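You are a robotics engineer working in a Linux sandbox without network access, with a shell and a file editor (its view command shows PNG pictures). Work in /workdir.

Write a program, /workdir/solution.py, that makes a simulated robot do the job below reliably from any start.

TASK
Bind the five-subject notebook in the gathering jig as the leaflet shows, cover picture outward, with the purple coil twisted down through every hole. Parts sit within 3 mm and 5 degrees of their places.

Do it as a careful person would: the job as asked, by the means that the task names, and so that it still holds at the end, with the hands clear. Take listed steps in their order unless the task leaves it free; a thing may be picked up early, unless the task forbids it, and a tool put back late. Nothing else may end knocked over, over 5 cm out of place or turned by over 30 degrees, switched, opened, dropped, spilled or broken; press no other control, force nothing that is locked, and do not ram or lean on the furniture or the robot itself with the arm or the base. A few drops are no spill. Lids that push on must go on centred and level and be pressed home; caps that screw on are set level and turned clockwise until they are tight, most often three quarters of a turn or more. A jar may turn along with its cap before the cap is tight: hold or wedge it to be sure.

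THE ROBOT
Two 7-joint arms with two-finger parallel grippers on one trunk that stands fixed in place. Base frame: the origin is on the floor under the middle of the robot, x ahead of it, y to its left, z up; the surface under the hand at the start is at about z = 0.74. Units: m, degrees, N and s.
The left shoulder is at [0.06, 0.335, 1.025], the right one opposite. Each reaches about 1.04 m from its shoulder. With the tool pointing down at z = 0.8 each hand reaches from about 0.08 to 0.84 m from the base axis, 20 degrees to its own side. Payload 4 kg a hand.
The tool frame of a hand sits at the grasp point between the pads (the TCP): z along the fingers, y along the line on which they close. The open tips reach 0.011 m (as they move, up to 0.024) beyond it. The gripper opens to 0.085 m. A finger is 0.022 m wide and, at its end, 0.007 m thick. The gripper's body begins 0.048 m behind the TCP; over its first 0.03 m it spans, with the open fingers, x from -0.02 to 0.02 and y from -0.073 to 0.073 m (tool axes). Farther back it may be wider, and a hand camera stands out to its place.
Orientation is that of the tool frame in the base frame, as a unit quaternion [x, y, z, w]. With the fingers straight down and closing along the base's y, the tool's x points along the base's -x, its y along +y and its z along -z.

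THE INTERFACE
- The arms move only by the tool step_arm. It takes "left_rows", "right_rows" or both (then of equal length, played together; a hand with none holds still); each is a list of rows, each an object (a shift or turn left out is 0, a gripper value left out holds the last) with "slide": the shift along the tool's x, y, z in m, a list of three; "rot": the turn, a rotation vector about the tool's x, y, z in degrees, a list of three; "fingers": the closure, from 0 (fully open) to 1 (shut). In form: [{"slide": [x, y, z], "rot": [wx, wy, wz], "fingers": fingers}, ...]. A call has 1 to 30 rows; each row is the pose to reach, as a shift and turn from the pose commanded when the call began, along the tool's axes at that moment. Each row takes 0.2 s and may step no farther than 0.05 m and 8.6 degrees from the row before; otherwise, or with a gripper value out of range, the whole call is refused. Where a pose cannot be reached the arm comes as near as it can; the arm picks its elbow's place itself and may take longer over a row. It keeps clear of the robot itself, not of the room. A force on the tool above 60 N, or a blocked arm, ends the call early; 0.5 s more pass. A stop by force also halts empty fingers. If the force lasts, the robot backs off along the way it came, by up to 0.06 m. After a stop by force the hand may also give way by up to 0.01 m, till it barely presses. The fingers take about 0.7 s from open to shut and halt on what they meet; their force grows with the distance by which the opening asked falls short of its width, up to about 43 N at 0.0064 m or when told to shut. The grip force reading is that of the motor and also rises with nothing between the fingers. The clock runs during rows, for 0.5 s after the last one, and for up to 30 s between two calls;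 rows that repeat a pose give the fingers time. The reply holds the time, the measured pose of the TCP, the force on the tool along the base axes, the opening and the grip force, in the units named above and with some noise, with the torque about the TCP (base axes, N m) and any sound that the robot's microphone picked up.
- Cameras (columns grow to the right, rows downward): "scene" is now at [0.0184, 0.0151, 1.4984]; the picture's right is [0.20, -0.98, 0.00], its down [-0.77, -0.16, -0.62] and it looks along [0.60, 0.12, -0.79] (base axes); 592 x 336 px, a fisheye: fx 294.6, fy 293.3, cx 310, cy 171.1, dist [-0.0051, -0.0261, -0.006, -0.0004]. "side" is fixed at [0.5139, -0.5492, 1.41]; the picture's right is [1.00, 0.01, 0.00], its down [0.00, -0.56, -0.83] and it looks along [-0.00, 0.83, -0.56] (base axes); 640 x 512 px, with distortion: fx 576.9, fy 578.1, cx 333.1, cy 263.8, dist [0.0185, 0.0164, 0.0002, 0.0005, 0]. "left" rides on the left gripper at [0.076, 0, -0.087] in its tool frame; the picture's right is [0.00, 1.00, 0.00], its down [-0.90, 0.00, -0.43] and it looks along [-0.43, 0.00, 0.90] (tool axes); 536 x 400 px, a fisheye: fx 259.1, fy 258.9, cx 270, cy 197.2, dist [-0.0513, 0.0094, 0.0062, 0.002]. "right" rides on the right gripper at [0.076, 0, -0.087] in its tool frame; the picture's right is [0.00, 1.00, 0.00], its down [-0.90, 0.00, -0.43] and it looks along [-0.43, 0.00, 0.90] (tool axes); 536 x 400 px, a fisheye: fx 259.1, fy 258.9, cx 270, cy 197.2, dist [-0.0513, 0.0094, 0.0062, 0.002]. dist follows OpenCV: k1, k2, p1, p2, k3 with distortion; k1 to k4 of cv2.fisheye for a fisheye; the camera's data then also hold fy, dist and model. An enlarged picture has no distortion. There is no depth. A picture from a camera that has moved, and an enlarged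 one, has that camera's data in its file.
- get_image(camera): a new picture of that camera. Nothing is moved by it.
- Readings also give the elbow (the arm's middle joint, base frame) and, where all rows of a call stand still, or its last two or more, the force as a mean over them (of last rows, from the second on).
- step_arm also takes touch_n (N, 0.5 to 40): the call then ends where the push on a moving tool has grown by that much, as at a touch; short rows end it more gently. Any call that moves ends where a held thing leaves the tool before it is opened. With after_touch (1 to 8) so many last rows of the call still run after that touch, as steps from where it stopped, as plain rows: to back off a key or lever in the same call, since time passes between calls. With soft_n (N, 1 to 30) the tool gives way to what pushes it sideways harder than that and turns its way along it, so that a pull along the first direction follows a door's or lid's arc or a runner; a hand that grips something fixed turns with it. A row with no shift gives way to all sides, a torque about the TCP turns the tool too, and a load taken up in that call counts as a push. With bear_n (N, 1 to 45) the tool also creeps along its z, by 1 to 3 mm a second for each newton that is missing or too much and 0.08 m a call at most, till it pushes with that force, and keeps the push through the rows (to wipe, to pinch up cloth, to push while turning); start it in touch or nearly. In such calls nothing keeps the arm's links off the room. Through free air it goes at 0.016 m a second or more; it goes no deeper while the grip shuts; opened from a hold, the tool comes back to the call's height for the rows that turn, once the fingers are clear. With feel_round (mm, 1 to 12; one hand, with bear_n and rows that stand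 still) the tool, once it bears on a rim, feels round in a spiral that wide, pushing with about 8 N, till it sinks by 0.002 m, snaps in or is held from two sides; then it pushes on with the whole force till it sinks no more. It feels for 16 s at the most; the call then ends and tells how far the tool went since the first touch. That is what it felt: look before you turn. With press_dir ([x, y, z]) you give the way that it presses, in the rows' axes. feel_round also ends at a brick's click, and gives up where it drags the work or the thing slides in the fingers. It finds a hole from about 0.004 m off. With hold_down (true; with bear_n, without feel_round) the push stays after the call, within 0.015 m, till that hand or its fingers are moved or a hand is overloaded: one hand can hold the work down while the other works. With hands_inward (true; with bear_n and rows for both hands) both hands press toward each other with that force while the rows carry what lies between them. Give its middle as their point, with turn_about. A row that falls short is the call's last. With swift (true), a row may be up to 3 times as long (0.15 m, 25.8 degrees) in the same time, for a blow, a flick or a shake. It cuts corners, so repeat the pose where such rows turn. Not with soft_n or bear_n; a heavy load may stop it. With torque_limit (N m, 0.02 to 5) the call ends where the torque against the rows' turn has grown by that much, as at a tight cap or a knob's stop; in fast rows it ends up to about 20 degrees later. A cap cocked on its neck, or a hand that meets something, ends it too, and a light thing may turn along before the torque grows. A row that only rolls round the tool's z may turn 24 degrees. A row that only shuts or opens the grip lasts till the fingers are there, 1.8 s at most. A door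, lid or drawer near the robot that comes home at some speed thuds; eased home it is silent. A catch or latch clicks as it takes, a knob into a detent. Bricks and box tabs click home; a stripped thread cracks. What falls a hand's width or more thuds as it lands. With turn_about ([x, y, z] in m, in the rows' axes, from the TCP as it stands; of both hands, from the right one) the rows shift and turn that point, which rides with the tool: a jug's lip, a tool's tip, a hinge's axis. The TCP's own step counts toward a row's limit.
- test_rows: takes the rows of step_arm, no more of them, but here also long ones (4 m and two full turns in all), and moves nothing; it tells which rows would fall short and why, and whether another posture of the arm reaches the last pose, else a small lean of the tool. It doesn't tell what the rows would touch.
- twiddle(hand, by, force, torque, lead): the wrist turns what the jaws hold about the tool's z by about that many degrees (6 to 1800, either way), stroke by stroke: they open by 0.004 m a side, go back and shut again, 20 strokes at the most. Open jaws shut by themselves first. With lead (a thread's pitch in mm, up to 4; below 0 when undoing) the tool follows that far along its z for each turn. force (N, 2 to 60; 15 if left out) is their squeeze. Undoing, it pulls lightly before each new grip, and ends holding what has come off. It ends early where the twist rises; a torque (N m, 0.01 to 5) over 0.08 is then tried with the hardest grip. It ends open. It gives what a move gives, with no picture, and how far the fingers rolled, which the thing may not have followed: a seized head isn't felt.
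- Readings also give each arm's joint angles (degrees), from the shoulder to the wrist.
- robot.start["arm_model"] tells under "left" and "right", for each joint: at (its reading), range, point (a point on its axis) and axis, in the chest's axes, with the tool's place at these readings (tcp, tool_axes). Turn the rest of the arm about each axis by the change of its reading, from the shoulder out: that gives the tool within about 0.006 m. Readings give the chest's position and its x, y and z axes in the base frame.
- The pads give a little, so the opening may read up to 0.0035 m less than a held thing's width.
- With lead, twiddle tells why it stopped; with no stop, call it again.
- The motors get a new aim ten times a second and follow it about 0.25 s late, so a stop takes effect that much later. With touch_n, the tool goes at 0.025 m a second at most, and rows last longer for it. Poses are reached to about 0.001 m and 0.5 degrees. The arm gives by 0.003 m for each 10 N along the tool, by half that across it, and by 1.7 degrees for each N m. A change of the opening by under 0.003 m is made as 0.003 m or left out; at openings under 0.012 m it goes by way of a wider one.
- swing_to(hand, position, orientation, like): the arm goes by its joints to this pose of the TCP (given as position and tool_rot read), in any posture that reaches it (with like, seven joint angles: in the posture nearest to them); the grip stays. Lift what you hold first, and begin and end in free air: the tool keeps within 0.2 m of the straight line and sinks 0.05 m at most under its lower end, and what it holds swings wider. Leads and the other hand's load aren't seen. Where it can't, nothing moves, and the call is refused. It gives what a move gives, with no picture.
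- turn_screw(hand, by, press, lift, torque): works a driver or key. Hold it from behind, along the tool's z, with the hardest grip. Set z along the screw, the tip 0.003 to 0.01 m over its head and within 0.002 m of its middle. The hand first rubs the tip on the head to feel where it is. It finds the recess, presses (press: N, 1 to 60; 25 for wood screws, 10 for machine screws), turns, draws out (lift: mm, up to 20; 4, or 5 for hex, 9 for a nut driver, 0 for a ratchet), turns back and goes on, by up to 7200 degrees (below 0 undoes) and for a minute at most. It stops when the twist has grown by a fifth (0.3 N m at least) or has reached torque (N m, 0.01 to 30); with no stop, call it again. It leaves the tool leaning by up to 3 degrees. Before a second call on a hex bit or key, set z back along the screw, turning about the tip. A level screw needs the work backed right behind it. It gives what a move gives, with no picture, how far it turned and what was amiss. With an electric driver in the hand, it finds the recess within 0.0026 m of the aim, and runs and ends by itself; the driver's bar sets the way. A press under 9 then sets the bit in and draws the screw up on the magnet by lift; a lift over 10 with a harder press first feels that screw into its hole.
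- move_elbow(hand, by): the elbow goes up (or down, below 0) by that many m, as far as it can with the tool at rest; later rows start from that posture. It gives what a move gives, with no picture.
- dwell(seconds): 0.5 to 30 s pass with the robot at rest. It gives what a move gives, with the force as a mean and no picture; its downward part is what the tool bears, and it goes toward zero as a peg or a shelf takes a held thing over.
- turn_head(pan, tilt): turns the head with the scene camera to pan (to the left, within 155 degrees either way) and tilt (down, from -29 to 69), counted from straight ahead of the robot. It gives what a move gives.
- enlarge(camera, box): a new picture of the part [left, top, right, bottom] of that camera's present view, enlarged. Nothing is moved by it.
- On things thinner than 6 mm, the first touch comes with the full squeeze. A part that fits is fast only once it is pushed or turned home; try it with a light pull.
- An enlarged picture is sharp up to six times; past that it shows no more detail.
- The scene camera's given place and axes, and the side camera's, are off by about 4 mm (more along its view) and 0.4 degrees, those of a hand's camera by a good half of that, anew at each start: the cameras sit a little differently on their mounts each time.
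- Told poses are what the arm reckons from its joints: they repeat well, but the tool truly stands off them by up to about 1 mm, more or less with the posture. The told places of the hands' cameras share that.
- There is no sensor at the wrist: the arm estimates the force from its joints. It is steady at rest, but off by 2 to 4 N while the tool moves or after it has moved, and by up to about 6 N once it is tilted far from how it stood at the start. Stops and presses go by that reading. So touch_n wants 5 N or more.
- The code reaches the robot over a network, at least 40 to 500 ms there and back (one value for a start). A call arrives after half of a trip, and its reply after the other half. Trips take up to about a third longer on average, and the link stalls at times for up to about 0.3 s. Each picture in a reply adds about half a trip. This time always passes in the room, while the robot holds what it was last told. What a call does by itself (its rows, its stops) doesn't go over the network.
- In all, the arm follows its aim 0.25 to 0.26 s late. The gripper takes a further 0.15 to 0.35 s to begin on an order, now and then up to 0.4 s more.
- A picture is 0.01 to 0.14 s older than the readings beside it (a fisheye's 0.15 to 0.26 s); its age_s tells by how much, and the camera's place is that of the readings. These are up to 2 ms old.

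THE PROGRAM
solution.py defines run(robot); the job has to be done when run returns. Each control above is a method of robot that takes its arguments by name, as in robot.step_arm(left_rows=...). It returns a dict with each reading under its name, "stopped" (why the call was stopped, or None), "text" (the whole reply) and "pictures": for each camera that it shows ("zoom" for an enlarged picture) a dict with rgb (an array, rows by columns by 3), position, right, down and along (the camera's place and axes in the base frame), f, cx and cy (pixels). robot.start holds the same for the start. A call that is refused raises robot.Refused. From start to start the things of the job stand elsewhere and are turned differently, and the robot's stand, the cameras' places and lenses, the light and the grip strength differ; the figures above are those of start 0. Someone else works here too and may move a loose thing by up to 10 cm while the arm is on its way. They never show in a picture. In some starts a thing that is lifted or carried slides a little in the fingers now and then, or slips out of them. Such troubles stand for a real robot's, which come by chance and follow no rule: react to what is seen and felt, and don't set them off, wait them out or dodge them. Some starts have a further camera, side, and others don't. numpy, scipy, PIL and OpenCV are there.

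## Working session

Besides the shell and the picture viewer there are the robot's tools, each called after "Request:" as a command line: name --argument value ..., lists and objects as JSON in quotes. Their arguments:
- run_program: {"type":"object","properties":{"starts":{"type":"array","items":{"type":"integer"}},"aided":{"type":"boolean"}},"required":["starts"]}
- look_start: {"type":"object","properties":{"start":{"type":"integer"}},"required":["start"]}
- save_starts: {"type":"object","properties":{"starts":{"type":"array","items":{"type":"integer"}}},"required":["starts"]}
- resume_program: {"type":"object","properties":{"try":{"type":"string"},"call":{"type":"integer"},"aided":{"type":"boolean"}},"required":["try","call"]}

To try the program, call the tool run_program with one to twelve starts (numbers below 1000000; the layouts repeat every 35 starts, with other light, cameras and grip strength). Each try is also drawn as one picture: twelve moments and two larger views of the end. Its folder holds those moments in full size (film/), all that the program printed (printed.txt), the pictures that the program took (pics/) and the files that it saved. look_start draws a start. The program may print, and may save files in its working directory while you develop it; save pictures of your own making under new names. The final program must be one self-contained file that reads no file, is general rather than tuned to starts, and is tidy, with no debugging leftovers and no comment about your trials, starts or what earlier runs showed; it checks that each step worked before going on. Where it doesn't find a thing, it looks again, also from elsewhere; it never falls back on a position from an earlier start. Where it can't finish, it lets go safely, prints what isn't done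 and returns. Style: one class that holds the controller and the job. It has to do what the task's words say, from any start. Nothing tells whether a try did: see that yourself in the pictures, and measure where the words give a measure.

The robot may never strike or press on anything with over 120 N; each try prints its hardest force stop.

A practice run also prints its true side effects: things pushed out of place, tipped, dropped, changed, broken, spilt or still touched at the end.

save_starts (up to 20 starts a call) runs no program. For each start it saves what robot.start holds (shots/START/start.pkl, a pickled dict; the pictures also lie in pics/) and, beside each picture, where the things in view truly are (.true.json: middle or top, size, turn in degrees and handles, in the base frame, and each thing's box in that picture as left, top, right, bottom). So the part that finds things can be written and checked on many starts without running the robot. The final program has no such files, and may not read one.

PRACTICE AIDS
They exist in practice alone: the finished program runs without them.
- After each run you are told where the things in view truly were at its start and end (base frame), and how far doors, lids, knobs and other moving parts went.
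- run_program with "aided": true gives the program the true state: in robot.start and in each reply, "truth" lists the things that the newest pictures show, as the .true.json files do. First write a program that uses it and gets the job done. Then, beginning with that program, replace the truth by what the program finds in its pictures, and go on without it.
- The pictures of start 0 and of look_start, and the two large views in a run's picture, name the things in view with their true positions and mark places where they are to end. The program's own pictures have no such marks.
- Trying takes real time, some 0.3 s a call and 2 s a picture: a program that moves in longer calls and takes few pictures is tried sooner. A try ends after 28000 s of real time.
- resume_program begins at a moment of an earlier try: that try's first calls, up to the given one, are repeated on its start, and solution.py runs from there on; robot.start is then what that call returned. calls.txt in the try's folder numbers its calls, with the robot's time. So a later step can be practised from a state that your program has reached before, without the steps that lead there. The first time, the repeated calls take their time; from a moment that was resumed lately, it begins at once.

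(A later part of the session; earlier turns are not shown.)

```bash
cd /workdir; cat src/50_gather.py src/55_coil.py
```

```text
    # ------------------------------------------------------------ gathering the sheets

    @staticmethod
    def way_out(place, tilt):
        """The poses that a sheet would have in the hand: twice above the rack, then where it is
        gripped, and on its way up. Tilting it forward spares the arm some reach."""
        gripped = place @ turn(y=-min(tilt / 5, 6))
        above = [gripped @ shift(x, 0, HEIGHT + z) @ turn(y=-tilt * share) @ shift(z=-HEIGHT)
                 for x, z, share in ((-0.02, 0.09, 0.5), (0, 0.03, 0.25))]
        return above + [gripped, gripped @ shift(z=0.018) @ turn(y=-tilt / 8),
                        gripped @ shift(0.001, 0, 0.06) @ turn(y=-tilt / 4),
                        place @ shift(-0.02, 0, 0.185) @ turn(y=-tilt)]

    def way_in(self, name, hand, tilt, lean):
        """The poses of a sheet from high above the pocket down the face of the stack, then those of
        the hand's retreat. While the pocket has play, it is set down with its top held forward,
        which leaves room for the rear finger; the last ones are let go with it above the stack."""
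        face = -sum(THICKNESS[other] for other in self.gathered) - 0.0007
        play = POCKET_DEPTH + face - THICKNESS[name]
        most = max((tilt - 10) / 4, 6.5 * (play > 0.007))
        low = 0.0015 if play > 0.007 else 0.015 + 0.011 * abs(np.sin(np.radians(lean)))

        def tilt_at(z):
            return min(most, 0.75 * np.degrees(np.arctan2(play, FRONT_WALL - 0.008 - z)))

        last = min(6.5, tilt_at(low))
        return [self.jigs[hand] @ POCKET @ shift(x, 0.002, z) @ turn(y=-angle) for x, z, angle in (
            (-0.04, 0.175, tilt), (face - 0.003, 0.085, most + 3), (face, 0.066, most),
            (face, 0.04, tilt_at(0.04)), (face, low, last),
            (face - 0.025 * np.radians(last), low + 0.025, last), (-0.01, 0.13, tilt))]

    def plan_sheet(self, name, place):
        """Chooses the hand, its posture, its grasp and the tilt with which a sheet is carried, and
        the lean of that grasp in the sheet's plane; None where it is out of reach."""
        leans = (0, 5, 10, 15, 22, 30, 45, 60, -15, -30, -45, -60)
        options = sorted(itertools.product(HANDS, leans, (1, -1), (15, 30, 45)),
                         key=lambda option: abs(option[1]) + option[3])
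        limits = ((0.012, 0.715), (0.005, 0.729))
        for limit, (hand, lean, camera_side, tilt) in itertools.product(limits, options):
            grasp = (shift(-THICKNESS[name] / 2, 0, HEIGHT - 0.012) @ turn(x=-lean)
                     @ frame((0, 0, TIP), (0, camera_side, 0), (0, 0, -1)))
            if lean * camera_side < 20:
                poses = self.way_out(place, tilt) + self.way_in(name, hand, tilt, lean)
                joints = self.plan(hand, [pose @ grasp for pose in poses], 0.042, (name, "stack"),
                                   *limit)
                if joints is not None:
                    print('plan',name,hand,lean,camera_side,tilt,np.degrees(joints).round()) #dev
                    return hand, joints, grasp, tilt, lean
        return None

    def grip_sheet(self, name, place, hand, joints, grasp, tilt):
        """Grips a sheet by its top edge, looking at it twice on the way down. Returns where it
        stood, or None where it has to be tried anew."""
        self.park(HANDS[hand == "left"])
        self.travel(hand, joints)
        self.grip(hand, 0.042)
        above = self.aim[hand]
        for step, options in ((1, {}), (2, {"step": 0.005, "touch_n": 8})):
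            earlier, place = place, self.find_sheet(name, hand)
            distance, angle = apart(earlier, place)
            if distance > 0.008 or angle > 5 or not self.move(
                    hand, self.way_out(place, tilt)[step] @ grasp, **options):
                break
        else:
            self.grip(hand, 0)
            show(self,hand,'shut') #dev
            if 0.001 < self.opening(hand) < 0.004:
                return place
            self.grip(hand, 0.042)
        print("MISSED",name); show(self,hand,"missed") #dev
        self.move(hand, above)
        return None

    def draw_rack(self, side):
        """Draws a rack a little nearer by the foremost of its sheets."""
        name = min((name for name in self.waiting if self.waiting[name][0] == side),
                   key=self.waiting.get)
        place = self.find_sheet(name)
        plan = self.plan_sheet(name, place)
        length = min(0.025, 0.047 - self.drawn[side])
        if plan is None or length < 0.012:
            raise Setback("the %s rack is out of reach" % side)
        hand, joints, grasp, tilt, _ = plan
        place = self.grip_sheet(name, place, hand, joints, grasp, tilt)
        if place is not None:
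            earlier = self.racks[side]
            pull = shift(*(-length * earlier[:3, 0]))
            tipped = place @ turn(y=-6) @ grasp
            self.move(hand, tipped, pull @ tipped, step=0.003, touch_n=12)
            show(self,hand,'pulled') #dev
            pull = shift(*(self.aim[hand] - tipped)[:3, 3] + 0.006 * earlier[:3, 0])
            self.place_rack(side, pull @ earlier)
            self.move(hand, pull @ place @ turn(y=-3) @ grasp, step=0.005)
            self.grip(hand, 0.042)
            self.move(hand, *[pull @ pose @ grasp for pose in self.way_out(place, tilt)[1::-1]])
            self.park(hand)
            self.find_sheet(name)
            self.drawn[side] += apart(earlier, self.racks[side])[0]
            print('DRAWN',round(self.drawn[side],4)) #dev

    def take_sheet(self, name):
        """Lifts a sheet out of its rack and carries it over the jig. Returns the hand, the grasp,
        the tilt and the lean, or None where it has to be tried anew."""
        place = self.find_sheet(name)
        plan = self.plan_sheet(name, place)
        if plan is None:
            return self.draw_rack(self.waiting[name][0])
        hand, joints, grasp, tilt, lean = plan
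        place = self.grip_sheet(name, place, hand, joints, grasp, tilt)
        if place is None:
            return None
        poses = [pose @ grasp for pose in
                 self.way_out(place, tilt)[2:] + self.way_in(name, hand, tilt, lean)[:2]]
        rows = (between(poses[0], poses[1:2], 0.006, 7) + between(poses[1], poses[2:3], 0.015, 7)
                + between(poses[2], poses[3:], 0.03, 7) + poses[-1:])
        if self.follow(hand, rows) and self.opening(hand) > 0.001:
            return hand, grasp, tilt, lean
        print("LOST",name); show(self,hand,"lost"); print(self.reading['text'][:300]); self.truth(); self.note([self.zoom('scene',box(.4,.8,-.15,.52,.74,.9)),self.look(hand)],[]) #dev
        self.grip(hand, 0.042)
        self.move(hand, shift(z=max(0, 1.0 - self.aim[hand][2, 3])) @ self.aim[hand])
        return None

    def see_held(self, name, hand, grasp):
        """Measures how a sheet hangs in the fingers, and gives the tool's pose in its axes."""
        form = joined((SHEETS[name], inv(grasp)))
        sheet = body(form, self.tool(hand), (3, 0.3, 3, 1, 4, 1))
        shot = self.zoom("scene", moved(sheet["pose"], form["points"]))
        fit([shot], [sheet], (12, 8, 5, 3, 2, 1.2, 0.8), [body(JIG, self.jig)])
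        print(' held',mm(inv(self.tool(hand))@sheet['pose']),'%.2f'%sheet['support']); self.note([shot],[sheet]) #dev
        if sheet["support"] < 0.35:
            return grasp
        return grasp @ inv(sheet["pose"]) @ self.tool(hand)

    def put_sheet(self, name, hand, grasp, tilt, lean):
        """Lets a sheet down into the pocket, in front of the others."""
        above, over, mouth, inside, down, off, away = self.way_in(name, hand, tilt, lean)
        for _ in range(3):
            grasp = self.see_held(name, hand, grasp)
            self.move(hand, over @ grasp, step=0.01)
            self.move(hand, mouth @ grasp, inside @ grasp, down @ grasp, step=0.005, touch_n=8)
            show(self,hand,'in %.1f'%(1000*apart(self.aim[hand], down @ grasp)[0])) #dev
            if apart(self.aim[hand], down @ grasp)[0] < 0.004:
                break
            self.move(hand, self.aim[hand] @ inv(grasp) @ shift(z=0.02) @ grasp, over @ grasp, step=0.01)
        else:
            raise Setback("the %s sheet does not go into the pocket" % name)
        self.grip(hand, 0.013)
        self.move(hand, off @ grasp, step=0.01)
        self.move(hand, away @ grasp)
        del self.waiting[name]
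        self.gathered.append(name)
        for _ in range(3):
            if self.see_stack()[4] > -np.radians(5):
                return
            before, near = [shift(x) @ down @ shift(z=-0.012) @ grasp for x in (-0.055, -0.002)]
            self.move(hand, shift(z=0.07) @ before, before, opening=0)
            self.move(hand, near, step=0.005, touch_n=8)
            self.move(hand, before, shift(z=0.07) @ before, away @ grasp)
        raise Setback("the %s sheet does not lie against the others" % name)

    def see_stack(self):
        """How far the front sheet is off its place in the pocket, as the scene camera sees it."""
        name = self.gathered[-1]
        place = self.jig @ POCKET @ shift(-sum(THICKNESS[other] for other in self.gathered[:-1]))
        for hand in HANDS + (None,):
            shot = self.zoom("scene", moved(place, box(-0.04, 0, -0.06, 0.08, 0, 0.17)))
            guesses = [body(SHEETS[name], place @ shift(y=y) @ turn(y=-tilt), (1, 5, 1, 1, 3, 1))
                       for y in (0.002, 0.008, 0.014, 0.02) for tilt in (-3, 2, 8, 14)]
            sheet = next((sheet for sheet in best_fit([shot], guesses, [body(JIG, self.jig)])
                          if self.looks_like(name, shot, sheet["pose"], self.gathered)), None)
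            if sheet: print(' stack',mm(inv(place)@sheet['pose']),'%.2f'%sheet['support'],(colour_of(shot,sheet['pose'])-self.colours[name]).round(2)) #dev
            self.note([shot],[sheet] if sheet else []); self.truth() #dev
            if sheet and sheet["support"] > 0.5:
                return untwist(inv(place) @ sheet["pose"])
            if hand:
                self.park(hand)
        raise Setback("the %s sheet is not seen in the pocket" % name)

    def gather(self):
        for name in ORDER:
            for _ in range(8):
                plan = self.take_sheet(name)
                if plan:
                    break
            else:
                raise Setback("the %s sheet could not be taken" % name)
            self.put_sheet(name, *plan)

    def plan_tamp(self):
        """A posture above the stack's left edge, and the tool's pose with the shut fingertips on
        that edge, in the axes of the pocket."""
        for lean, camera_side in itertools.product((25, 35, 18), (1, -1)):
            tool = (shift(-STACK / 2, WIDTH / 2, 0.05) @ turn(x=-lean)
                    @ frame((0, 0.011, TIP), (0, camera_side, 0), (0, 0, -1)))
            poses = [self.jig @ POCKET @ shift(*offset) @ tool for offset in (
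                (0, 0.04, 0.11), (0, 0.028, 0), (0.005, 0, 0), (-0.005, 0, 0))]
            joints = self.plan("left", poses, 0, ("stack", "jig"), 0.002)
            if joints is not None:
                print('tamp',lean,camera_side) #dev
                return joints, tool
        raise Setback("there is no room to square the stack")

    def square_stack(self):
        """Pushes the sheets over to the fence with the fingertips, which lines up the holes. The
        first push feels for the fence; the others stop just short, as squeezed sheets spring out."""
        self.park("right")
        joints, tool = self.plan_tamp()
        pocket = self.jig @ POCKET
        for _ in range(5):
            self.travel("left", joints)
            self.grip("left", 0)
            above, home = self.aim["left"], None
            for x in (0, 0.005, -0.005):
                beside = pocket @ shift(x, 0.028) @ tool
                self.move("left", beside, step=0.02, touch_n=8)
                self.move("left", pocket @ shift(x, 0.003) @ tool, step=0.004, touch_n=8)
                if home is None:
                    self.move("left", pocket @ shift(x, -0.002) @ tool, step=0.0005, touch_n=5)
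                    home = (inv(pocket) @ self.tool("left") - tool)[1, 3] + 0.0007
                    self.move("left", pocket @ shift(x, 0.003) @ tool, step=0.0005)
                else:
                    self.move("left", pocket @ shift(x, home) @ tool, step=0.0005, touch_n=5)
                    print('tamp at',round(1000*home,2),round(1000*(inv(pocket) @ self.tool("left") - tool)[1, 3],2)) #dev
                self.move("left", beside, step=0.01)
                self.truth() #dev
            self.move("left", above, step=0.02)
            if self.see_edge() < 0.002:
                return
            print('AGAIN tamp') #dev
        raise Setback("the stack could not be squared")

    def see_edge(self):
        """How far the sheet that is most out of line stands off the fence."""
        edge = self.jig @ POCKET @ shift(-STACK / 2, WIDTH / 2)
        self.look_from("left", [self.viewpoint(moved(edge, (0, 0, 0.1)), 0.25, 0, dip, roll)
                                for dip in (30, 40) for roll in (0, 60, -60, 180)])
        shot = self.zoom("left", moved(edge, box(0, 0, -0.11, 0.04, -0.03, HEIGHT)))
        jig = body(JIG, self.jig, (2, 2, 2, 0.3, 0.3, 0.3))
        fit([shot], [jig], (4, 3, 2, 1.2, 0.8, 0.6), [body(sheet_shape(STACK), self.jig @ POCKET)])
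        edge = jig["pose"] @ inv(self.jig) @ edge
        print('edgejig',mm(inv(self.jig)@jig['pose']),round(jig['support'],2)) #dev
        offsets = np.arange(-0.003, 0.027, 0.0002)
        grid = np.array([[(0, y, z) for y in offsets] for z in np.linspace(0.065, 0.135, 30)])
        tone = sampled(shot["tones"], pixels(shot, moved(inv(shot["eye"]) @ edge, grid)))
        change = np.median(np.linalg.norm(tone[:, 2:] - tone[:, :-2], axis=2), axis=0)
        peaks = (change[1:-1] > 0.07) & (change[1:-1] >= np.maximum(change[:-2], change[2:]))
        print('edge',(1000*offsets[2:-2][peaks]).round(1),change[1:-1][peaks].round(2),round(np.median(change),3)); self.note([shot],[jig]) #dev
        return offsets[2:-2][peaks].max() if peaks.any() else np.inf

    # ------------------------------------------------------------ bringing the coil

    def find_coil(self, hand=None):
        """Measures how the coil stands on its peg, with the scene camera and that of a hand."""
        for _ in range(3):
            foot = self.racks["left"] @ PEG
            shots = self.views(moved(foot, box(-0.03, 0.03, -0.03, 0.03, 0, 0.18)), hand)
            guesses = [body(COIL, foot @ shift(0, y / 1000) @ turn(x, lean), (2, 2, 0.5, 2, 2, 15))
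                       for x, y, lean in itertools.product((-2, 0, 2), (-3, 3), (-4, -2, 0, 2))]
            coil = best_fit(shots, guesses)[0]
            print(' coil',hand,mm(inv(foot)@coil['pose']),np.round(sorted(g['support'] for g in guesses)[::-3],2)); self.note(shots,[coil]); self.log.append(dict(coil=shots,foot=foot,pose=coil['pose'])) #dev
            if coil["support"] > (0.3 if hand else 0.55):
                self.coil = coil["pose"]
                return
            self.search_rack("left", (), self.racks["left"][:3, 3])
        raise Setback("the coil is not on its peg")

    def coil_way(self, azimuth, tilt):
        """The left tool's poses from before the coil, with it up off the peg, to above the spine."""
        grasp = coil_grasp(COIL_LENGTH - 0.028, azimuth, tilt)
        places = [self.coil, self.coil @ shift(z=0.1)] + [
            self.spine @ shift(*offset) @ track(0) for offset in ((-0.01, 0.05, 0.025), (0, 0, 0.012))]
        return [self.coil @ grasp @ shift(z=-0.08)] + [place @ grasp for place in places]

    def take_coil(self):
        """Lifts the coil off its peg and holds it above the spine; tells whether that worked."""
        self.find_coil()
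        for tilt, azimuth in itertools.product((30, 40, 20), (-190, -130, -160, -220)):
            way = self.coil_way(azimuth, tilt)
            down = [self.spine @ track(phase) @ coil_grasp(COIL_LENGTH - 0.028, azimuth, tilt)
                    for phase in np.linspace(0, -250 - azimuth, 5)]
            joints = self.plan("left", way + down, 0.05, ("coil", "stack"))
            if joints is not None and joints[3] < np.radians(130):
                break
        else:
            raise Setback("the coil is out of reach")
        print('take coil',tilt,azimuth,np.degrees(joints).round()) #dev
        self.travel("left", joints)
        self.grip("left", 0.055)
        before, earlier = self.aim["left"], self.coil
        self.find_coil("left")
        if apart(earlier, self.coil)[0] > 0.01:
            return False
        _, gripped, lifted, beside, above = self.coil_way(azimuth, tilt)
        if self.move("left", gripped, step=0.008, touch_n=8):
            self.grip("left", COIL_GRIP)
            show(self,'left','coil') #dev
            if (self.opening("left") > COIL_GRIP + 0.001 and self.move("left", lifted, step=0.01)
                    and self.move("left", beside, above, step=0.02)):
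                self.coil, self.azimuth, self.phase, self.lean = None, azimuth, 0, shift(z=0.012)
                return True
        print('LOST coil',self.reading['stopped']); show(self,'left'); self.truth(); self.note([self.zoom('scene',box(.4,.8,-.15,.52,.74,.9)),self.look('left')],[]) #dev
        self.grip("left", 0.055)
        self.move("left", self.aim["left"] @ shift(z=-0.06))
        return False

    def hold_pose(self):
        """The right tool's pose with its fingers round the coil, just above the stack."""
        return self.seen @ coil_grasp(0.172, -125, 82, -1) @ shift(z=-0.003)

    def anchor(self, shot, form):
        """Fixes the spine for the right camera by something that it sees beside it."""
        thing = body(form, self.seen, (2, 2, 2, 0.4, 0.4, 0.4))
        fit([shot], [thing], (4, 3, 2, 1.2, 0.8, 0.6), [self.stack_body(), self.jig_body()])
        print('anchor',mm(inv(self.seen)@thing['pose']),'%.2f'%thing['support']); self.note([shot],[thing]) #dev
        if thing["support"] > 0.5:
            self.seen = thing["pose"]

    def stack_body(self):
        return body(sheet_shape(STACK - 0.0025), self.seen @ inv(SPINE))

    def jig_body(self):
        return body(JIG, self.seen @ inv(POCKET @ SPINE))

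    def start_coil(self):
        """Sets the coil on the spine with its tip just behind the top hole, and the right hand
        round it."""
        self.spine, self.seen = (self.jigs[hand] @ POCKET @ SPINE for hand in HANDS)
        ready = shift(0, -0.03, 0.06) @ self.hold_pose() @ shift(z=-0.12)
        way = [self.hold_pose() @ shift(z=-0.05), self.hold_pose()] + self.stop_way()
        postures = [joints for joints in self.postures("right", ready) if self.play("right", joints, way)]
        if not postures:
            raise Setback("the right hand cannot reach the spine")
        self.park("left")
        self.travel("right", min(postures, key=lambda joints: abs(joints[6]) + 0.3 * abs(joints[2])))
        print('right',self.reading['right_joint angles']) #dev
        self.move("right", way[0], opening=0.055)
        self.anchor(self.look("right"), joined((SHEETS["cover"], COVER_PLACE)))
        if not any(self.take_coil() for _ in range(5)):
            raise Setback("the coil could not be taken")
        self.gauge(wide=True)
        lifted = self.lean @ track(self.phase)
        self.phase = (self.phase + 180) % 360 - 180
        self.lean = lifted @ inv(track(self.phase))
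        self.sweep(min(0, self.phase), shift(z=0.012))
        self.move("right", self.hold_pose(), step=0.015)
        self.steadying = True
        self.anchor(self.look("right"), joined((SHEETS["cover"], COVER_PLACE)))
        self.move("right", self.hold_pose(), opening=0.036)
        self.gauge(wide=True)
        self.sweep(0, shift(z=0.005))
        self.sweep(0, np.eye(4))
        self.stroke = (-130, -250)
```

```bash
cd /workdir; cat src/60_thread.py src/70_run.py src/dev.py
```

```text
    # ------------------------------------------------------------ twisting the coil in

    def gauge(self, wide=False):
        """Measures with the right camera how the coil stands on the spine and how far its tip has
        come. Returns by how much the tip lags and how far the cover has been dragged along."""
        if self.steadying:
            shot = self.look("right")
        else:
            tip = track(self.phase)[2, 3]
            shot = self.zoom("right", moved(self.seen, box(-0.015, 0.015, -0.04, 0.015,
                                                           min(0.09, tip - 0.01), max(0.15, tip + 0.08))))
        shot["give"] = SHOT_GIVE / 10
        screens = [self.stack_body(), self.jig_body()]
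        cover = best_fit([shot], [
            body(SHEETS["cover"], self.seen @ COVER_PLACE @ shift(x, y), (1, 2, 1, 0.5, 0.5, 0.5))
            for x, y in ((0, 0), (-0.001, 0.002), (-0.001, 0.004))], screens)[0]
        screens.append(cover)
        expected = self.seen @ self.lean @ track(self.phase)
        coil = body(COIL, expected, (2, 2, 2, 1.5, 1.5, 0.05))
        fit([shot], [coil], (3, 3, 2, 1.2, 0.8, 0.6), screens)
        if wide or coil["support"] < 0.4:
            guesses = [body(COIL, expected @ shift(*offset), (3, 3, 3, 2, 2, 0.05)) for offset in
                       itertools.product((-0.005, 0, 0.005), (-0.005, 0, 0.005), (-0.003, 0, 0.003))]
            coil = best_fit([shot], guesses + [coil], screens)[0]
        self.log.append(dict(gauge=dict(shot,tones=0,rgb=0,jpg=cv2.imencode('.jpg',shot['rgb'],[1,93])[1]),seen=self.seen,expected=expected,pose=coil['pose'],phase=self.phase,azimuth=self.azimuth,steadying=self.steadying)) #dev
        if wide: self.note([shot],[coil,cover],screens) #dev
        if coil["support"] < 0.2:
            raise Setback("the coil is not seen on the spine")
        self.lean = inv(self.seen) @ coil["pose"] @ inv(track(self.phase))
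        lag = tip_lag(shot, coil["pose"], screens)
        self.phase += lag
        corner = (0, HOLE_Y, max(0.07, track(self.phase)[2, 3]))
        drag = moved(inv(self.seen @ COVER_PLACE) @ cover["pose"], corner) - corner
        M=shift(z=(max(0,track(self.phase)[2,3])+TOP_HOLE)/2); print(' %5d az %d coil'%(self.phase,self.azimuth),mm(inv(M)@self.lean@M)[:5].round(1),'%.2f'%coil['support'],'cover',(drag*1000).round(1),'%.2f'%cover['support'],'lag %d'%lag,'F',self.reading['left_contact_force'],'w',self.opening('left'),'t',self.reading['time_s']) #dev
        return lag, (drag[1] - drag[0]) / np.sqrt(2)

    def sweep(self, by, aim):
        """The left hand sets the coil off its track by aim, turns it clockwise by that much and
        has it gauged."""
        grasp = inv(self.spine @ self.lean @ track(self.phase)) @ self.aim["left"]
        part = round(self.azimuth / 20), round(by / 20), self.steadying
        drift = self.drifts.get(part, np.zeros(6))
        error = untwist(inv(aim) @ self.lean)
        shares = np.r_[0, np.linspace(0, 1, int(abs(by) / 7) + 2), 1]
        ran = self.follow("left", [
            self.spine @ aim @ twist(error * (i == 0) / 2 - drift * share)
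            @ track(self.phase - by * share) @ grasp for i, share in enumerate(shares)])
        if not ran: print('STOPPED sweep',self.reading['stopped']) #dev
        self.phase, self.azimuth, self.lean = self.phase - by, self.azimuth - by, aim
        lag, drag = self.gauge()
        if by > 30 and abs(lag) < 10:
            drift = drift + 0.4 * untwist(inv(aim) @ self.lean)
            middle = np.linalg.norm(moved(twist(drift), (0, 0, 0.12)) - (0, 0, 0.12))
            self.drifts[part] = drift / max(1, middle / 0.003, np.linalg.norm(drift[3:]) / 0.025)
        return lag, drag

    def regrip(self, backward):
        """Takes the coil anew at the start of a stroke, or at its end to turn backward."""
        top = track(self.phase)[2, 3] + COIL_LENGTH
        if self.steadying and top < 0.245:
            self.stop_cover()
        if self.steadying:
            self.grip("right", COIL_GRIP)
        if top > 0.172:
            self.stroke = (-130, -250)
            grasps = [coil_grasp(max(top - 0.028, 0.177), 0, tilt) for tilt in (15, 30, 40)]
        else:
            self.stroke = (-240, -300)
            grasps = [shift(0.006) @ coil_grasp(top - 0.016, 0, 0)]
        start, end = self.stroke[::-1] if backward else self.stroke
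        for grasp in grasps:
            back, forth = [[self.spine @ turn(z=azimuth) @ grasp for azimuth in
                            np.linspace(a, b, int(abs(a - b) / 8) + 2)]
                           for a, b in ((self.azimuth, start), (start, end))]
            postures = self.play("left", self.joints("left"), back + forth)
            if (postures and min(joints[3] for joints in postures) > 0.4
                    and self.room("left", postures, 0.045, ("stack",)) > 0.005):
                break
        else:
            raise Setback("the left hand has no room to turn the coil")
        print('regrip',round(top,4),np.degrees(np.arccos(-grasp[2,2])).round(),self.reading['left_joint angles']) #dev
        self.grip("left", 0.042 if self.steadying else 0.055)
        self.move("left", *back)
        self.grip("left", COIL_GRIP)
        if self.opening("left") < COIL_GRIP + 0.0005:
            raise Setback("the left hand has lost the coil")
        if self.steadying:
            self.grip("right", 0.036)
        self.azimuth, self.lean = start, np.eye(4)
        self.gauge()

    def stop_way(self):
        """The right tool's poses from the coil to where a fingertip stands just before the cover."""
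        front = self.seen @ shift(-0.035) @ inv(self.seen)
        stop = (self.seen @ shift(-STACK / 2 - 0.001, -0.045, 0.115) @ turn(z=-135) @ turn(y=258)
                @ turn(z=180) @ shift(0, 0.007, -TIP))
        off = self.hold_pose() @ shift(z=-0.045)
        return [off, front @ off, front @ stop, stop]

    def stop_cover(self):
        """The right hand leaves the coil to the holes and keeps the tip from pushing the cover off."""
        off, front, before, stop = self.stop_way()
        self.move("right", off, front, step=0.015)
        self.move("right", before, opening=0)
        self.move("right", stop, step=0.008)
        self.steadying = False
        self.anchor(self.look("right"), joined((JIG, inv(POCKET @ SPINE))))

    def twist_in(self):
        """Turns the coil in, stroke by stroke. Where its tip misses a hole, it is turned back and
        tried again a little to one side."""
        misses, reached, back = 0, self.phase, False
        while self.phase > FINISH + 4:
            left = self.stroke[0] - self.azimuth if back else self.azimuth - self.stroke[1]
            if left < 30:
                self.regrip(back)
                left = 60
            by = -min(60, left) if back else min(60, left, self.phase - FINISH)
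            aside = 0.0007 * np.array([(0, 0), (1, 0), (0, -1), (-1, 0), (0, 1)])[misses % 5]
            lift = 0.0003 + 0.0008 * np.clip(-1 - self.phase / 100, 0, 1)
            lag, drag = self.sweep(by, shift(0, 0.0003 + aside[0], lift + aside[1]))
            back = by > 0 and (lag > 25 or drag > 0.0045)
            if back: print('BACK %d %d %.4f'%(self.phase,lag,drag)); self.truth() #dev
            if self.phase < reached - 360:
                misses, reached = 0, self.phase
            misses += back
            if misses > 10:
                raise Setback("the coil's tip does not go through hole %d" % (1 - self.phase // 360))
            if int(self.phase//1500)!=int((self.phase+by)//1500): self.truth(); keep(self,'p%d'%(-1500*((self.phase+by)//1500))) #dev

    def inspect(self):
        """Tells whether the coil, let go, is all the way in, and it and the cover in their places."""
        _, drag = self.gauge()
        coil = body(COIL, self.seen @ self.lean @ track(self.phase), (1, 1, 1, 0.3, 0.3, 0.05))
        shot = self.zoom("right", moved(self.seen, box(-0.02, 0.02, -0.02, 0.02, 0.11, 0.17)))
        screens = [body(sheet_shape(STACK), self.seen @ inv(SPINE))]
        fit([shot], [coil], (2, 1.2, 0.8), screens)
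        top = coil["pose"] @ shift(z=COIL_LENGTH) @ turn(y=180)
        self.phase -= tip_lag(shot, top, screens, 0.002)
        middle = shift(z=HEIGHT / 2)
        distance, angle = apart(middle, self.lean @ middle)
        print('INSPECT',round(self.phase-FINISH,1),round(1000*distance,1),round(angle,1),round(1000*drag,1),round(coil['support'],2)); self.note([shot],[coil],screens); self.truth(); self.log.append(dict(tip=shot,seen=self.seen,pose=coil['pose'])) #dev
        return abs(self.phase - FINISH) < 3 and distance < 0.0025 and angle < 3 and drag < 0.0022

    def finish(self):
        """Rocks the coil toward the fence, which draws the board and the cover into line, lets go
        of it and checks the book; what is amiss is set right."""
        before = self.stop_way()[2]
        self.move("right", before, shift(z=0.035) @ before, step=0.01)
        self.anchor(self.look("right"), joined((JIG, inv(POCKET @ SPINE))))
        self.gauge()
        for _ in range(6):
            for x in (0.0015, -0.0015, 0):
                self.sweep(0, shift(x, -0.0005))
            self.grip("left", 0.055)
            self.move("left", self.spine @ shift(z=0.06) @ inv(self.spine) @ self.aim["left"], step=0.01)
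            if self.inspect():
                return
            self.regrip(self.phase < FINISH)
            self.sweep(np.clip(self.phase - FINISH, -60, 60), shift(0, 0.0003, 0.0003))
        raise Setback("the coil and the cover do not sit quite in their places")

    # ------------------------------------------------------------ the job

    def withdraw(self):
        """Lets go and takes the hands clear."""
        for hand in HANDS:
            if self.opening(hand) > 0.001:
                self.grip(hand, max(0.042, self.opening(hand)))
            if self.tool(hand)[2, 3] < 1:
                self.move(hand, self.aim[hand] @ shift(z=-0.06), step=0.015, touch_n=10)
        for hand in HANDS:
            self.park(hand)

    def bind(self):
        steps = {"finding the things": self.survey, "gathering the sheets": self.gather,
                 "squaring the stack": self.square_stack, "bringing the coil": self.start_coil,
                 "twisting the coil in": self.twist_in, "the last check": self.finish}
        for number, step in enumerate(steps.values()):
            try:
                step()
                keep(self,step.__name__) #dev
            except (Setback, self.robot.Refused) as reason:
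                print("Not done: %s (%s)." % (", ".join(list(steps)[number:]), reason))
                print("SETBACK",reason,self.reading['time_s']); keep(self,'end') #dev
                break
        try:
            self.withdraw()
        except (Setback, self.robot.Refused) as reason:
            print("The hands could not be parked (%s)." % reason)
            print("NOPARK",reason) #dev


def run(robot):
    Binder(robot).bind()
    say(([l for l in open('log.txt') if l.startswith('   T')] or [''])[-1].strip()) #dev


import pickle
np.set_printoptions(precision=4, suppress=True, linewidth=170)
def show(b, h, tag=''):
    l=b.reading; print(tag,h[0],l['time_s'],l[h+'_position'],'F',l[h+'_contact_force'],'T',l[h+'_ft_torque'],'w',l[h+'_gripper_width'],'j7',l[h+'_joint angles'][6],l['stopped'] or '')
def mm(M): v=untwist(M); return np.round(np.r_[v[:3]*1000,np.degrees(v[3:])],2)
def overlay(shots, things, name=None, screens=(), scale=1.3):
    ims=[]
    for s in shots:
        im=cv2.resize(np.ascontiguousarray(s['rgb'][:,:,::-1]),None,fx=scale,fy=scale,interpolation=cv2.INTER_CUBIC); im=(255*(im/255.)**.75).astype(np.uint8)
        for t,c in zip(things,[(0,0,255),(0,255,0),(0,255,255),(255,0,255),(255,255,0)]*3):
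            for u,v in (in_view(s,s['eye'],t,list(things)+list(screens))[1]+.5)*scale-.5: cv2.circle(im,(int(u+.5),int(v+.5)),1,c,-1)
        ims.append(im)
    H=max(i.shape[0] for i in ims); M=np.concatenate([np.pad(i,((0,H-i.shape[0]),(0,0),(0,0))) for i in ims],1)
    if name: cv2.imwrite(name,M)
    return M
def dump(name,obj):
    def strip(o):
        if isinstance(o,dict): return {k:strip(v) for k,v in o.items() if k!='tones'}
        if isinstance(o,(list,tuple)): return [strip(v) for v in o]
        return o
    pickle.dump(strip(obj),open(name,'wb'))
def undump(name):
    def fill(o):
        if isinstance(o,dict):
            o={k:fill(v) for k,v in o.items()}
            if 'jpg' in o: o['rgb']=cv2.imdecode(o.pop('jpg'),1)
            if 'rgb' in o: o['tones']=tones(o['rgb'])
        elif isinstance(o,list): o=[fill(v) for v in o]
        return o
    return fill(pickle.load(open(name,'rb')))
def resumed(robot,start):
    st=pickle.load(open(f'/workdir/shots/{start}/start.pkl','rb')); s=dict(robot.start); s['arm_model']=st['arm_model']; s['pictures']=st['pictures']
    class R:
        Refused=robot.Refused
        def __getattr__(_,k): return getattr(robot,k)
    r=R(); r.start=s; return Binder(r)
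def truth(r): print('   T',[(u['name'][:5],u['centre'],u['yaw'],u['tilt']) for u in r['truth'] if u['size'][1] in(.148,.171)])
def tr(r): print('   T',' '.join('(%d %d %d|%d %d)'%(u['centre'][0]*1000+.5-550,u['centre'][1]*1000+.5-189,u['centre'][2]*1000+.5-843,u['yaw']+90,u['tilt']) for u in r['truth'] if u['size'][1] in(.148,.171)))
def sheet_of(ims,name,cols=4):
    ims=[cv2.resize(i,(500,500)) for i in ims]; ims+=[0*ims[0]]*(-len(ims)%cols)
    cv2.imwrite(name,np.concatenate([np.concatenate(ims[k:k+cols],1) for k in range(0,len(ims),cols)],0)[:,:,::-1])
def load_shot(b,f):
    import json; d=json.load(open(f[:-4]+'.json')); d['rgb']=np.ascontiguousarray(cv2.imread(f)[:,:,::-1]); cam=f.split('_')[-1][:-4]
    return b.shot(cam if cam!='zoom' else d.get('camera',b.zcam),d)

Binder.log=[]; Binder.count=0
def _note(self,shots,things,screens=()):
    self.count+=1; cv2.imwrite('n%03d.jpg'%self.count,overlay(shots,things,screens=screens,scale=1)); print('   [n%03d t%.0f]'%(self.count,self.reading['time_s']))
def _truth(self):
    T=self.robot.get_image(camera='scene').get('truth')
    if not T: return
    J=shift(round((self.jig[0,3]-.008)/.05)*.05+.008,round((self.jig[1,3]+.008)/.05)*.05-.008,.74)@POCKET; out=[]
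    for u in T:
        if u['size'][1] in(.148,.171):
            p=moved(inv(J),u['centre'])*1000-(0,0,74)
            if abs(p[1])<100 or u['tilt'] not in (80,92): out.append('%s(%.1f %.1f %.1f|%d %d)'%(u['name'][0],*p,u['yaw']+90,u['tilt']))
    print('   T',' '.join(out))
Binder.note=_note; Binder.truth=_truth
STATE='aim lens mount jig jigs racks waiting colours gathered coil'.split()
def save_state(b,name='state.pkl'): dump(name,{k:v for k,v in b.__dict__.items() if k not in('robot','reading')})
def load_state(robot,f):
    b=Binder.__new__(Binder); b.__dict__.update(undump(f)); b.robot=robot; b.reading=robot.start; return b
import builtins
say=builtins.print
if not globals().get('OFFLINE') and not __import__('os').path.exists('/workdir/src/10_head.py') or __import__('os').getcwd()!='/workdir':
    def print(*a,**k):
        with open('log.txt','a') as f: say(*a,**k,file=f)
        if a and isinstance(a[0],str) and a[0].strip()[:4].isupper() and len(a[0].strip())>3: say(*a,**k)
def keep(b,name):
    log,b.log=b.log,[]
    if name!='survey': dump(name+'_log.pkl',log)
    b.last={k:v for k,v in b.reading.items() if k not in('pictures','truth')}; save_state(b,name+'.pkl'); print('saved',name,b.reading['time_s'])
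```

```bash
cd /workdir/runs; ls 034_start49 | head -80 | tr '\n' ' '; echo; grep -n -A60 "^tamp 25\|^tamp [0-9]" 034_start49/log.txt | cut -c1-260 | head -120
```

```text
calls.txt end.pkl end_log.pkl film film.png gather.pkl gather_log.pkl log.txt n001.jpg n002.jpg n003.jpg n004.jpg n005.jpg n006.jpg n007.jpg n008.jpg n009.jpg n010.jpg n011.jpg n012.jpg n013.jpg n014.jpg n015.jpg n016.jpg n017.jpg n018.jpg n019.jpg n020.jpg n021.jpg n022.jpg n023.jpg n024.jpg n025.jpg n026.jpg n027.jpg n028.jpg n029.jpg n030.jpg n031.jpg n032.jpg n033.jpg n034.jpg n035.jpg n036.jpg n037.jpg n038.jpg n039.jpg n040.jpg n041.jpg n042.jpg p0.pkl p0_log.pkl pics printed.txt solution.py square_stack.pkl square_stack_log.pkl start_coil.pkl start_coil_log.pkl survey.pkl 
106:tamp 25 1
107-   T b(-1.1 2.1 -0.5|0 80) p(-3.0 0.1 -0.8|0 80) p(-5.2 3.1 -0.2|0 80) p(-8.1 1.1 -0.7|0 80) p(-10.3 0.1 -0.1|0 80) p(-13.2 0.1 -0.6|0 80) f(-15.2 2.1 -0.9|0 80)
108-tamp at 0.47 0.46
109-   T b(-1.1 1.1 -0.5|0 80) p(-3.0 0.1 -0.8|0 80) p(-5.2 1.1 -0.2|0 80) p(-8.1 1.1 -0.7|0 80) p(-10.3 0.1 -0.1|0 80) p(-13.2 0.1 -0.6|0 80) f(-15.2 2.1 -0.9|0 80)
110-tamp at 0.47 0.88
111-   T b(-1.1 1.1 -0.5|0 80) p(-3.0 0.1 -0.8|0 80) p(-5.2 1.1 -0.2|0 80) p(-8.1 1.1 -0.7|0 80) p(-10.3 0.1 -0.1|0 80) p(-13.2 0.1 -0.6|0 80) f(-15.2 1.1 -0.9|0 80)
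112-edgejig [ 0.29 -0.08  0.16  0.04 -0.15  0.11] 0.86
113-edge [0.6] [0.35] 0.006
114-   [n036 t400]
115-saved square_stack 399.7
116-right [-10.3, 55.9, -70.4, 123.3, -7.0, -44.3, -131.6]
117-anchor [-0.26 -0.75  0.74  0.08  0.32 -0.04] 0.80
118-   [n037 t422]
119- coil None [ 2.27 -0.17 -0.07  0.01 -2.98  6.78] [0.85 0.79 0.77 0.52 0.41 0.39 0.23 0.15]
120-   [n038 t422]
121-take coil 30 -130 [  35.   18.   14.  111.   32.   60. -119.]
122- coil left [ 3.72  1.35 -0.03  0.02 -2.69  3.31] [0.6  0.58 0.54 0.46 0.35 0.33 0.28 0.25]
123-   [n039 t427]
124-coil l 433.1 [0.4585, 0.376, 0.8986] F [0.6, -1.8, 0.7] T [0.12, -0.23, 0.16] w 0.0292 j7 -120.5 
125-   [n040 t439]
126-     0 az -130 coil [ 0.2  1.  11.9  0.  -0. ] 0.98 cover [0.5 1.7 0.2] 0.85 lag 0 F [-0.1, -1.5, 1.1] w 0.0292 t 439.2
127-     0 az -130 coil [ 0.2  0.3 12.1 -0.  -0. ] 0.97 cover [0.7 2.  0.3] 0.83 lag 0 F [0.0, -0.6, 0.6] w 0.0292 t 441.1
128-anchor [ 0.34  0.95 -0.79 -0.14  0.11 -0.03] 0.78
129-   [n041 t443]
130-   [n042 t444]
131-     0 az -130 coil [-0.6 -1.7 12.6  0.  -0. ] 0.97 cover [1.1 1.8 1.6] 0.96 lag 0 F [0.6, -0.8, 0.0] w 0.0292 t 444.0
132-     0 az -130 coil [-0.6  0.4  5.2  0.1  0. ] 0.97 cover [1.2 2.  1.6] 0.92 lag 0 F [-0.7, 0.9, 1.2] w 0.0292 t 445.9
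133-     0 az -130 coil [-0.1  0.2  0.2  0.1 -0.1] 0.95 cover [0.7 2.2 1.6] 0.95 lag 0 F [0.9, -1.0, 2.1] w 0.0292 t 447.4
134-saved start_coil 447.4
135-   -59 az -190 coil [0.2 1.1 0.2 0.2 0.1] 0.94 cover [1.4 1.  1.7] 0.95 lag 0 F [1.2, -0.2, 0.0] w 0.0292 t 450.5
136-   T b(-1.1 2.1 -0.5|0 80) p(-3.0 0.1 -0.8|0 80) p(-5.2 1.1 -0.2|0 80) p(-8.1 1.1 -0.7|0 80) p(-10.3 0.1 -0.1|0 80) p(-12.2 0.1 -0.4|0 80) f(-15.2 0.1 -0.9|0 80) s(-8.4 58.1 150.5|-64 85)
137-saved p0 450.5
138-  -119 az -250 coil [-0.7  2.4  0.9  0.3 -0.2] 0.95 cover [-0.1  1.4  1.5] 0.93 lag 0 F [1.7, 0.4, 2.3] w 0.0292 t 453.7
139-regrip 0.3094 15.0 [-22.6, 36.0, -30.3, 66.2, -11.0, 79.4, 66.5]
140-  -119 az -130 coil [ 2.2  1.   1.1 -0.  -0.5] 0.95 cover [0.5 1.3 1.6] 0.95 lag 0 F [1.7, -0.3, 1.7] w 0.0296 t 466.9
141-  -179 az -190 coil [ 3.5  1.   1.2  0.2 -1.7] 0.91 cover [-2.1  6.7  0.5] 0.35 lag 0 F [1.3, 0.4, 3.0] w 0.0296 t 470.0
142-BACK -179 0 0.0062
143-   T b(-1.1 1.1 -0.5|0 80) p(-3.0 0.1 -0.8|0 80) p(-5.2 0.1 -0.2|0 80) p(-8.1 0.1 -0.7|0 80) p(-10.3 0.1 -0.1|0 80) p(-13.4 2.1 0.4|0 81) f(-17.9 7.1 2.6|1 82) s(-7.1 58.1 148.7|176 98)
144-  -119 az -130 coil [ 1.2  2.   1.1  0.2 -0.4] 0.98 cover [0.  1.4 1.6] 0.95 lag 0 F [-0.7, -0.8, 2.9] w 0.0296 t 473.2
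145-  -179 az -190 coil [ 3.1  1.5  1.5 -0.2 -1.5] 0.91 cover [-1.9  6.3  0.4] 0.30 lag 0 F [2.2, 0.5, 4.5] w 0.0296 t 476.3
146-BACK -179 0 0.0058
147-   T b(-1.1 1.1 -0.5|0 80) p(-3.0 0.1 -0.8|0 80) p(-5.2 0.1 -0.2|0 80) p(-7.2 0.1 -0.5|0 80) p(-10.3 0.1 -0.1|0 80) p(-13.4 2.1 0.4|0 81) f(-17.9 7.1 2.6|1 83) s(-7.1 59.1 148.7|175 99)
148-  -119 az -130 coil [0.5 1.3 0.9 0.1 0.1] 0.93 cover [-0.4  1.6  1.5] 0.90 lag 0 F [0.2, -1.9, 5.1] w 0.0292 t 479.5
149-  -179 az -190 coil [ 1.8  0.3  1.4 -0.  -0.8] 0.89 cover [-1.6  6.   0.4] 0.45 lag 0 F [2.4, 0.7, 4.3] w 0.0292 t 482.6
150-BACK -179 0 0.0054
151-   T b(-1.1 1.1 -0.5|0 80) p(-3.0 0.1 -0.8|0 80) p(-6.2 0.1 -0.4|0 80) p(-8.1 0.1 -0.7|0 80) p(-10.3 0.1 -0.1|0 80) p(-15.4 2.1 0.0|0 83) f(-17.7 4.1 1.7|0 83) s(-8.2 57.1 149.6|195 99)
152-  -119 az -130 coil [-2.4  0.4  0.5 -0.   1.2] 0.94 cover [1.6 0.7 1.6] 0.95 lag 0 F [0.0, -0.6, 3.9] w 0.0296 t 485.8
153-  -179 az -190 coil [ 4.8 -1.5  1.4 -0.1 -1.7] 0.77 cover [0.4 5.3 0.2] 0.57 lag 0 F [3.3, 1.2, 3.1] w 0.0296 t 488.9
154-  -149 az -250 coil [ 3.3 -1.3  1.7 -1.2 -1.4] 0.81 cover [-0.3  5.   0.2] 0.58 lag 90 F [1.9, 1.1, 0.0] w 0.0304 t 492.0
155-BACK -149 90 0.0038
156-   T b(-4.2 0.1 -0.0|0 83) p(-6.3 0.1 0.6|0 83) p(-8.3 0.1 0.3|0 83) p(-11.3 1.1 -0.2|0 83) p(-13.4 2.1 0.4|0 83) p(-15.5 4.1 1.0|0 83) f(-17.3 1.1 -0.3|0 83) s(-7.2 58.1 149.7|193 99)
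157-   -89 az -190 coil [-4.6 -0.5  2.2 -0.   1.7] 0.92 cover [-0.8  2.2  0.1] 0.60 lag 0 F [-0.3, 0.4, 1.3] w 0.0296 t 495.2
158-  -149 az -250 coil [-4.5  0.4  0.8  0.2  1.6] 0.88 cover [-0.8  3.9  0.5] 0.61 lag 0 F [4.3, -1.7, 1.1] w 0.0288 t 498.3
159-regrip 0.3086 15.0 [-4.4, 43.6, -23.1, 46.4, 6.4, 100.5, 55.7]
160-  -149 az -130 coil [ 0.   0.6  1.6  1.2 -1.2] 0.97 cover [0.3 1.6 1.7] 0.94 lag 0 F [-0.1, -0.4, 0.3] w 0.0296 t 511.1
161-  -209 az -190 coil [1.3 0.8 0.9 0.3 1.5] 0.90 cover [-0.6  5.3  0.6] 0.52 lag 0 F [2.5, -1.2, 2.9] w 0.0296 t 514.2
162-  -226 az -250 coil [ 1.5  1.8  1.6  0.3 -1.1] 0.93 cover [-0.7  5.6  0.5] 0.49 lag 43 F [2.7, -0.5, 2.4] w 0.0296 t 517.3
163-BACK -226 43 0.0045
164-   T b(-1.1 2.1 -0.5|0 80) p(-3.0 0.1 -0.8|0 80) p(-5.2 0.1 -0.2|0 80) p(-8.1 0.1 -0.7|0 80) p(-10.3 0.1 -0.1|0 80) p(-12.2 0.1 -0.4|0 80) f(-17.5 4.1 0.7|0 82) s(-7.9 58.1 147.6|152 98)
165-  -166 az -190 coil [-2.3  0.5  0.6 -0.2  1.6] 0.97 cover [1.8 0.9 1.7] 0.94 lag 0 F [0.8, -0.7, -0.4] w 0.0296 t 520.5
166-  -208 az -250 coil [ 1.8  2.   1.4  0.6 -0.7] 0.94 cover [-0.6  5.5  0.5] 0.47 lag 18 F [2.9, -1.2, 4.5] w 0.0296 t 523.6
```

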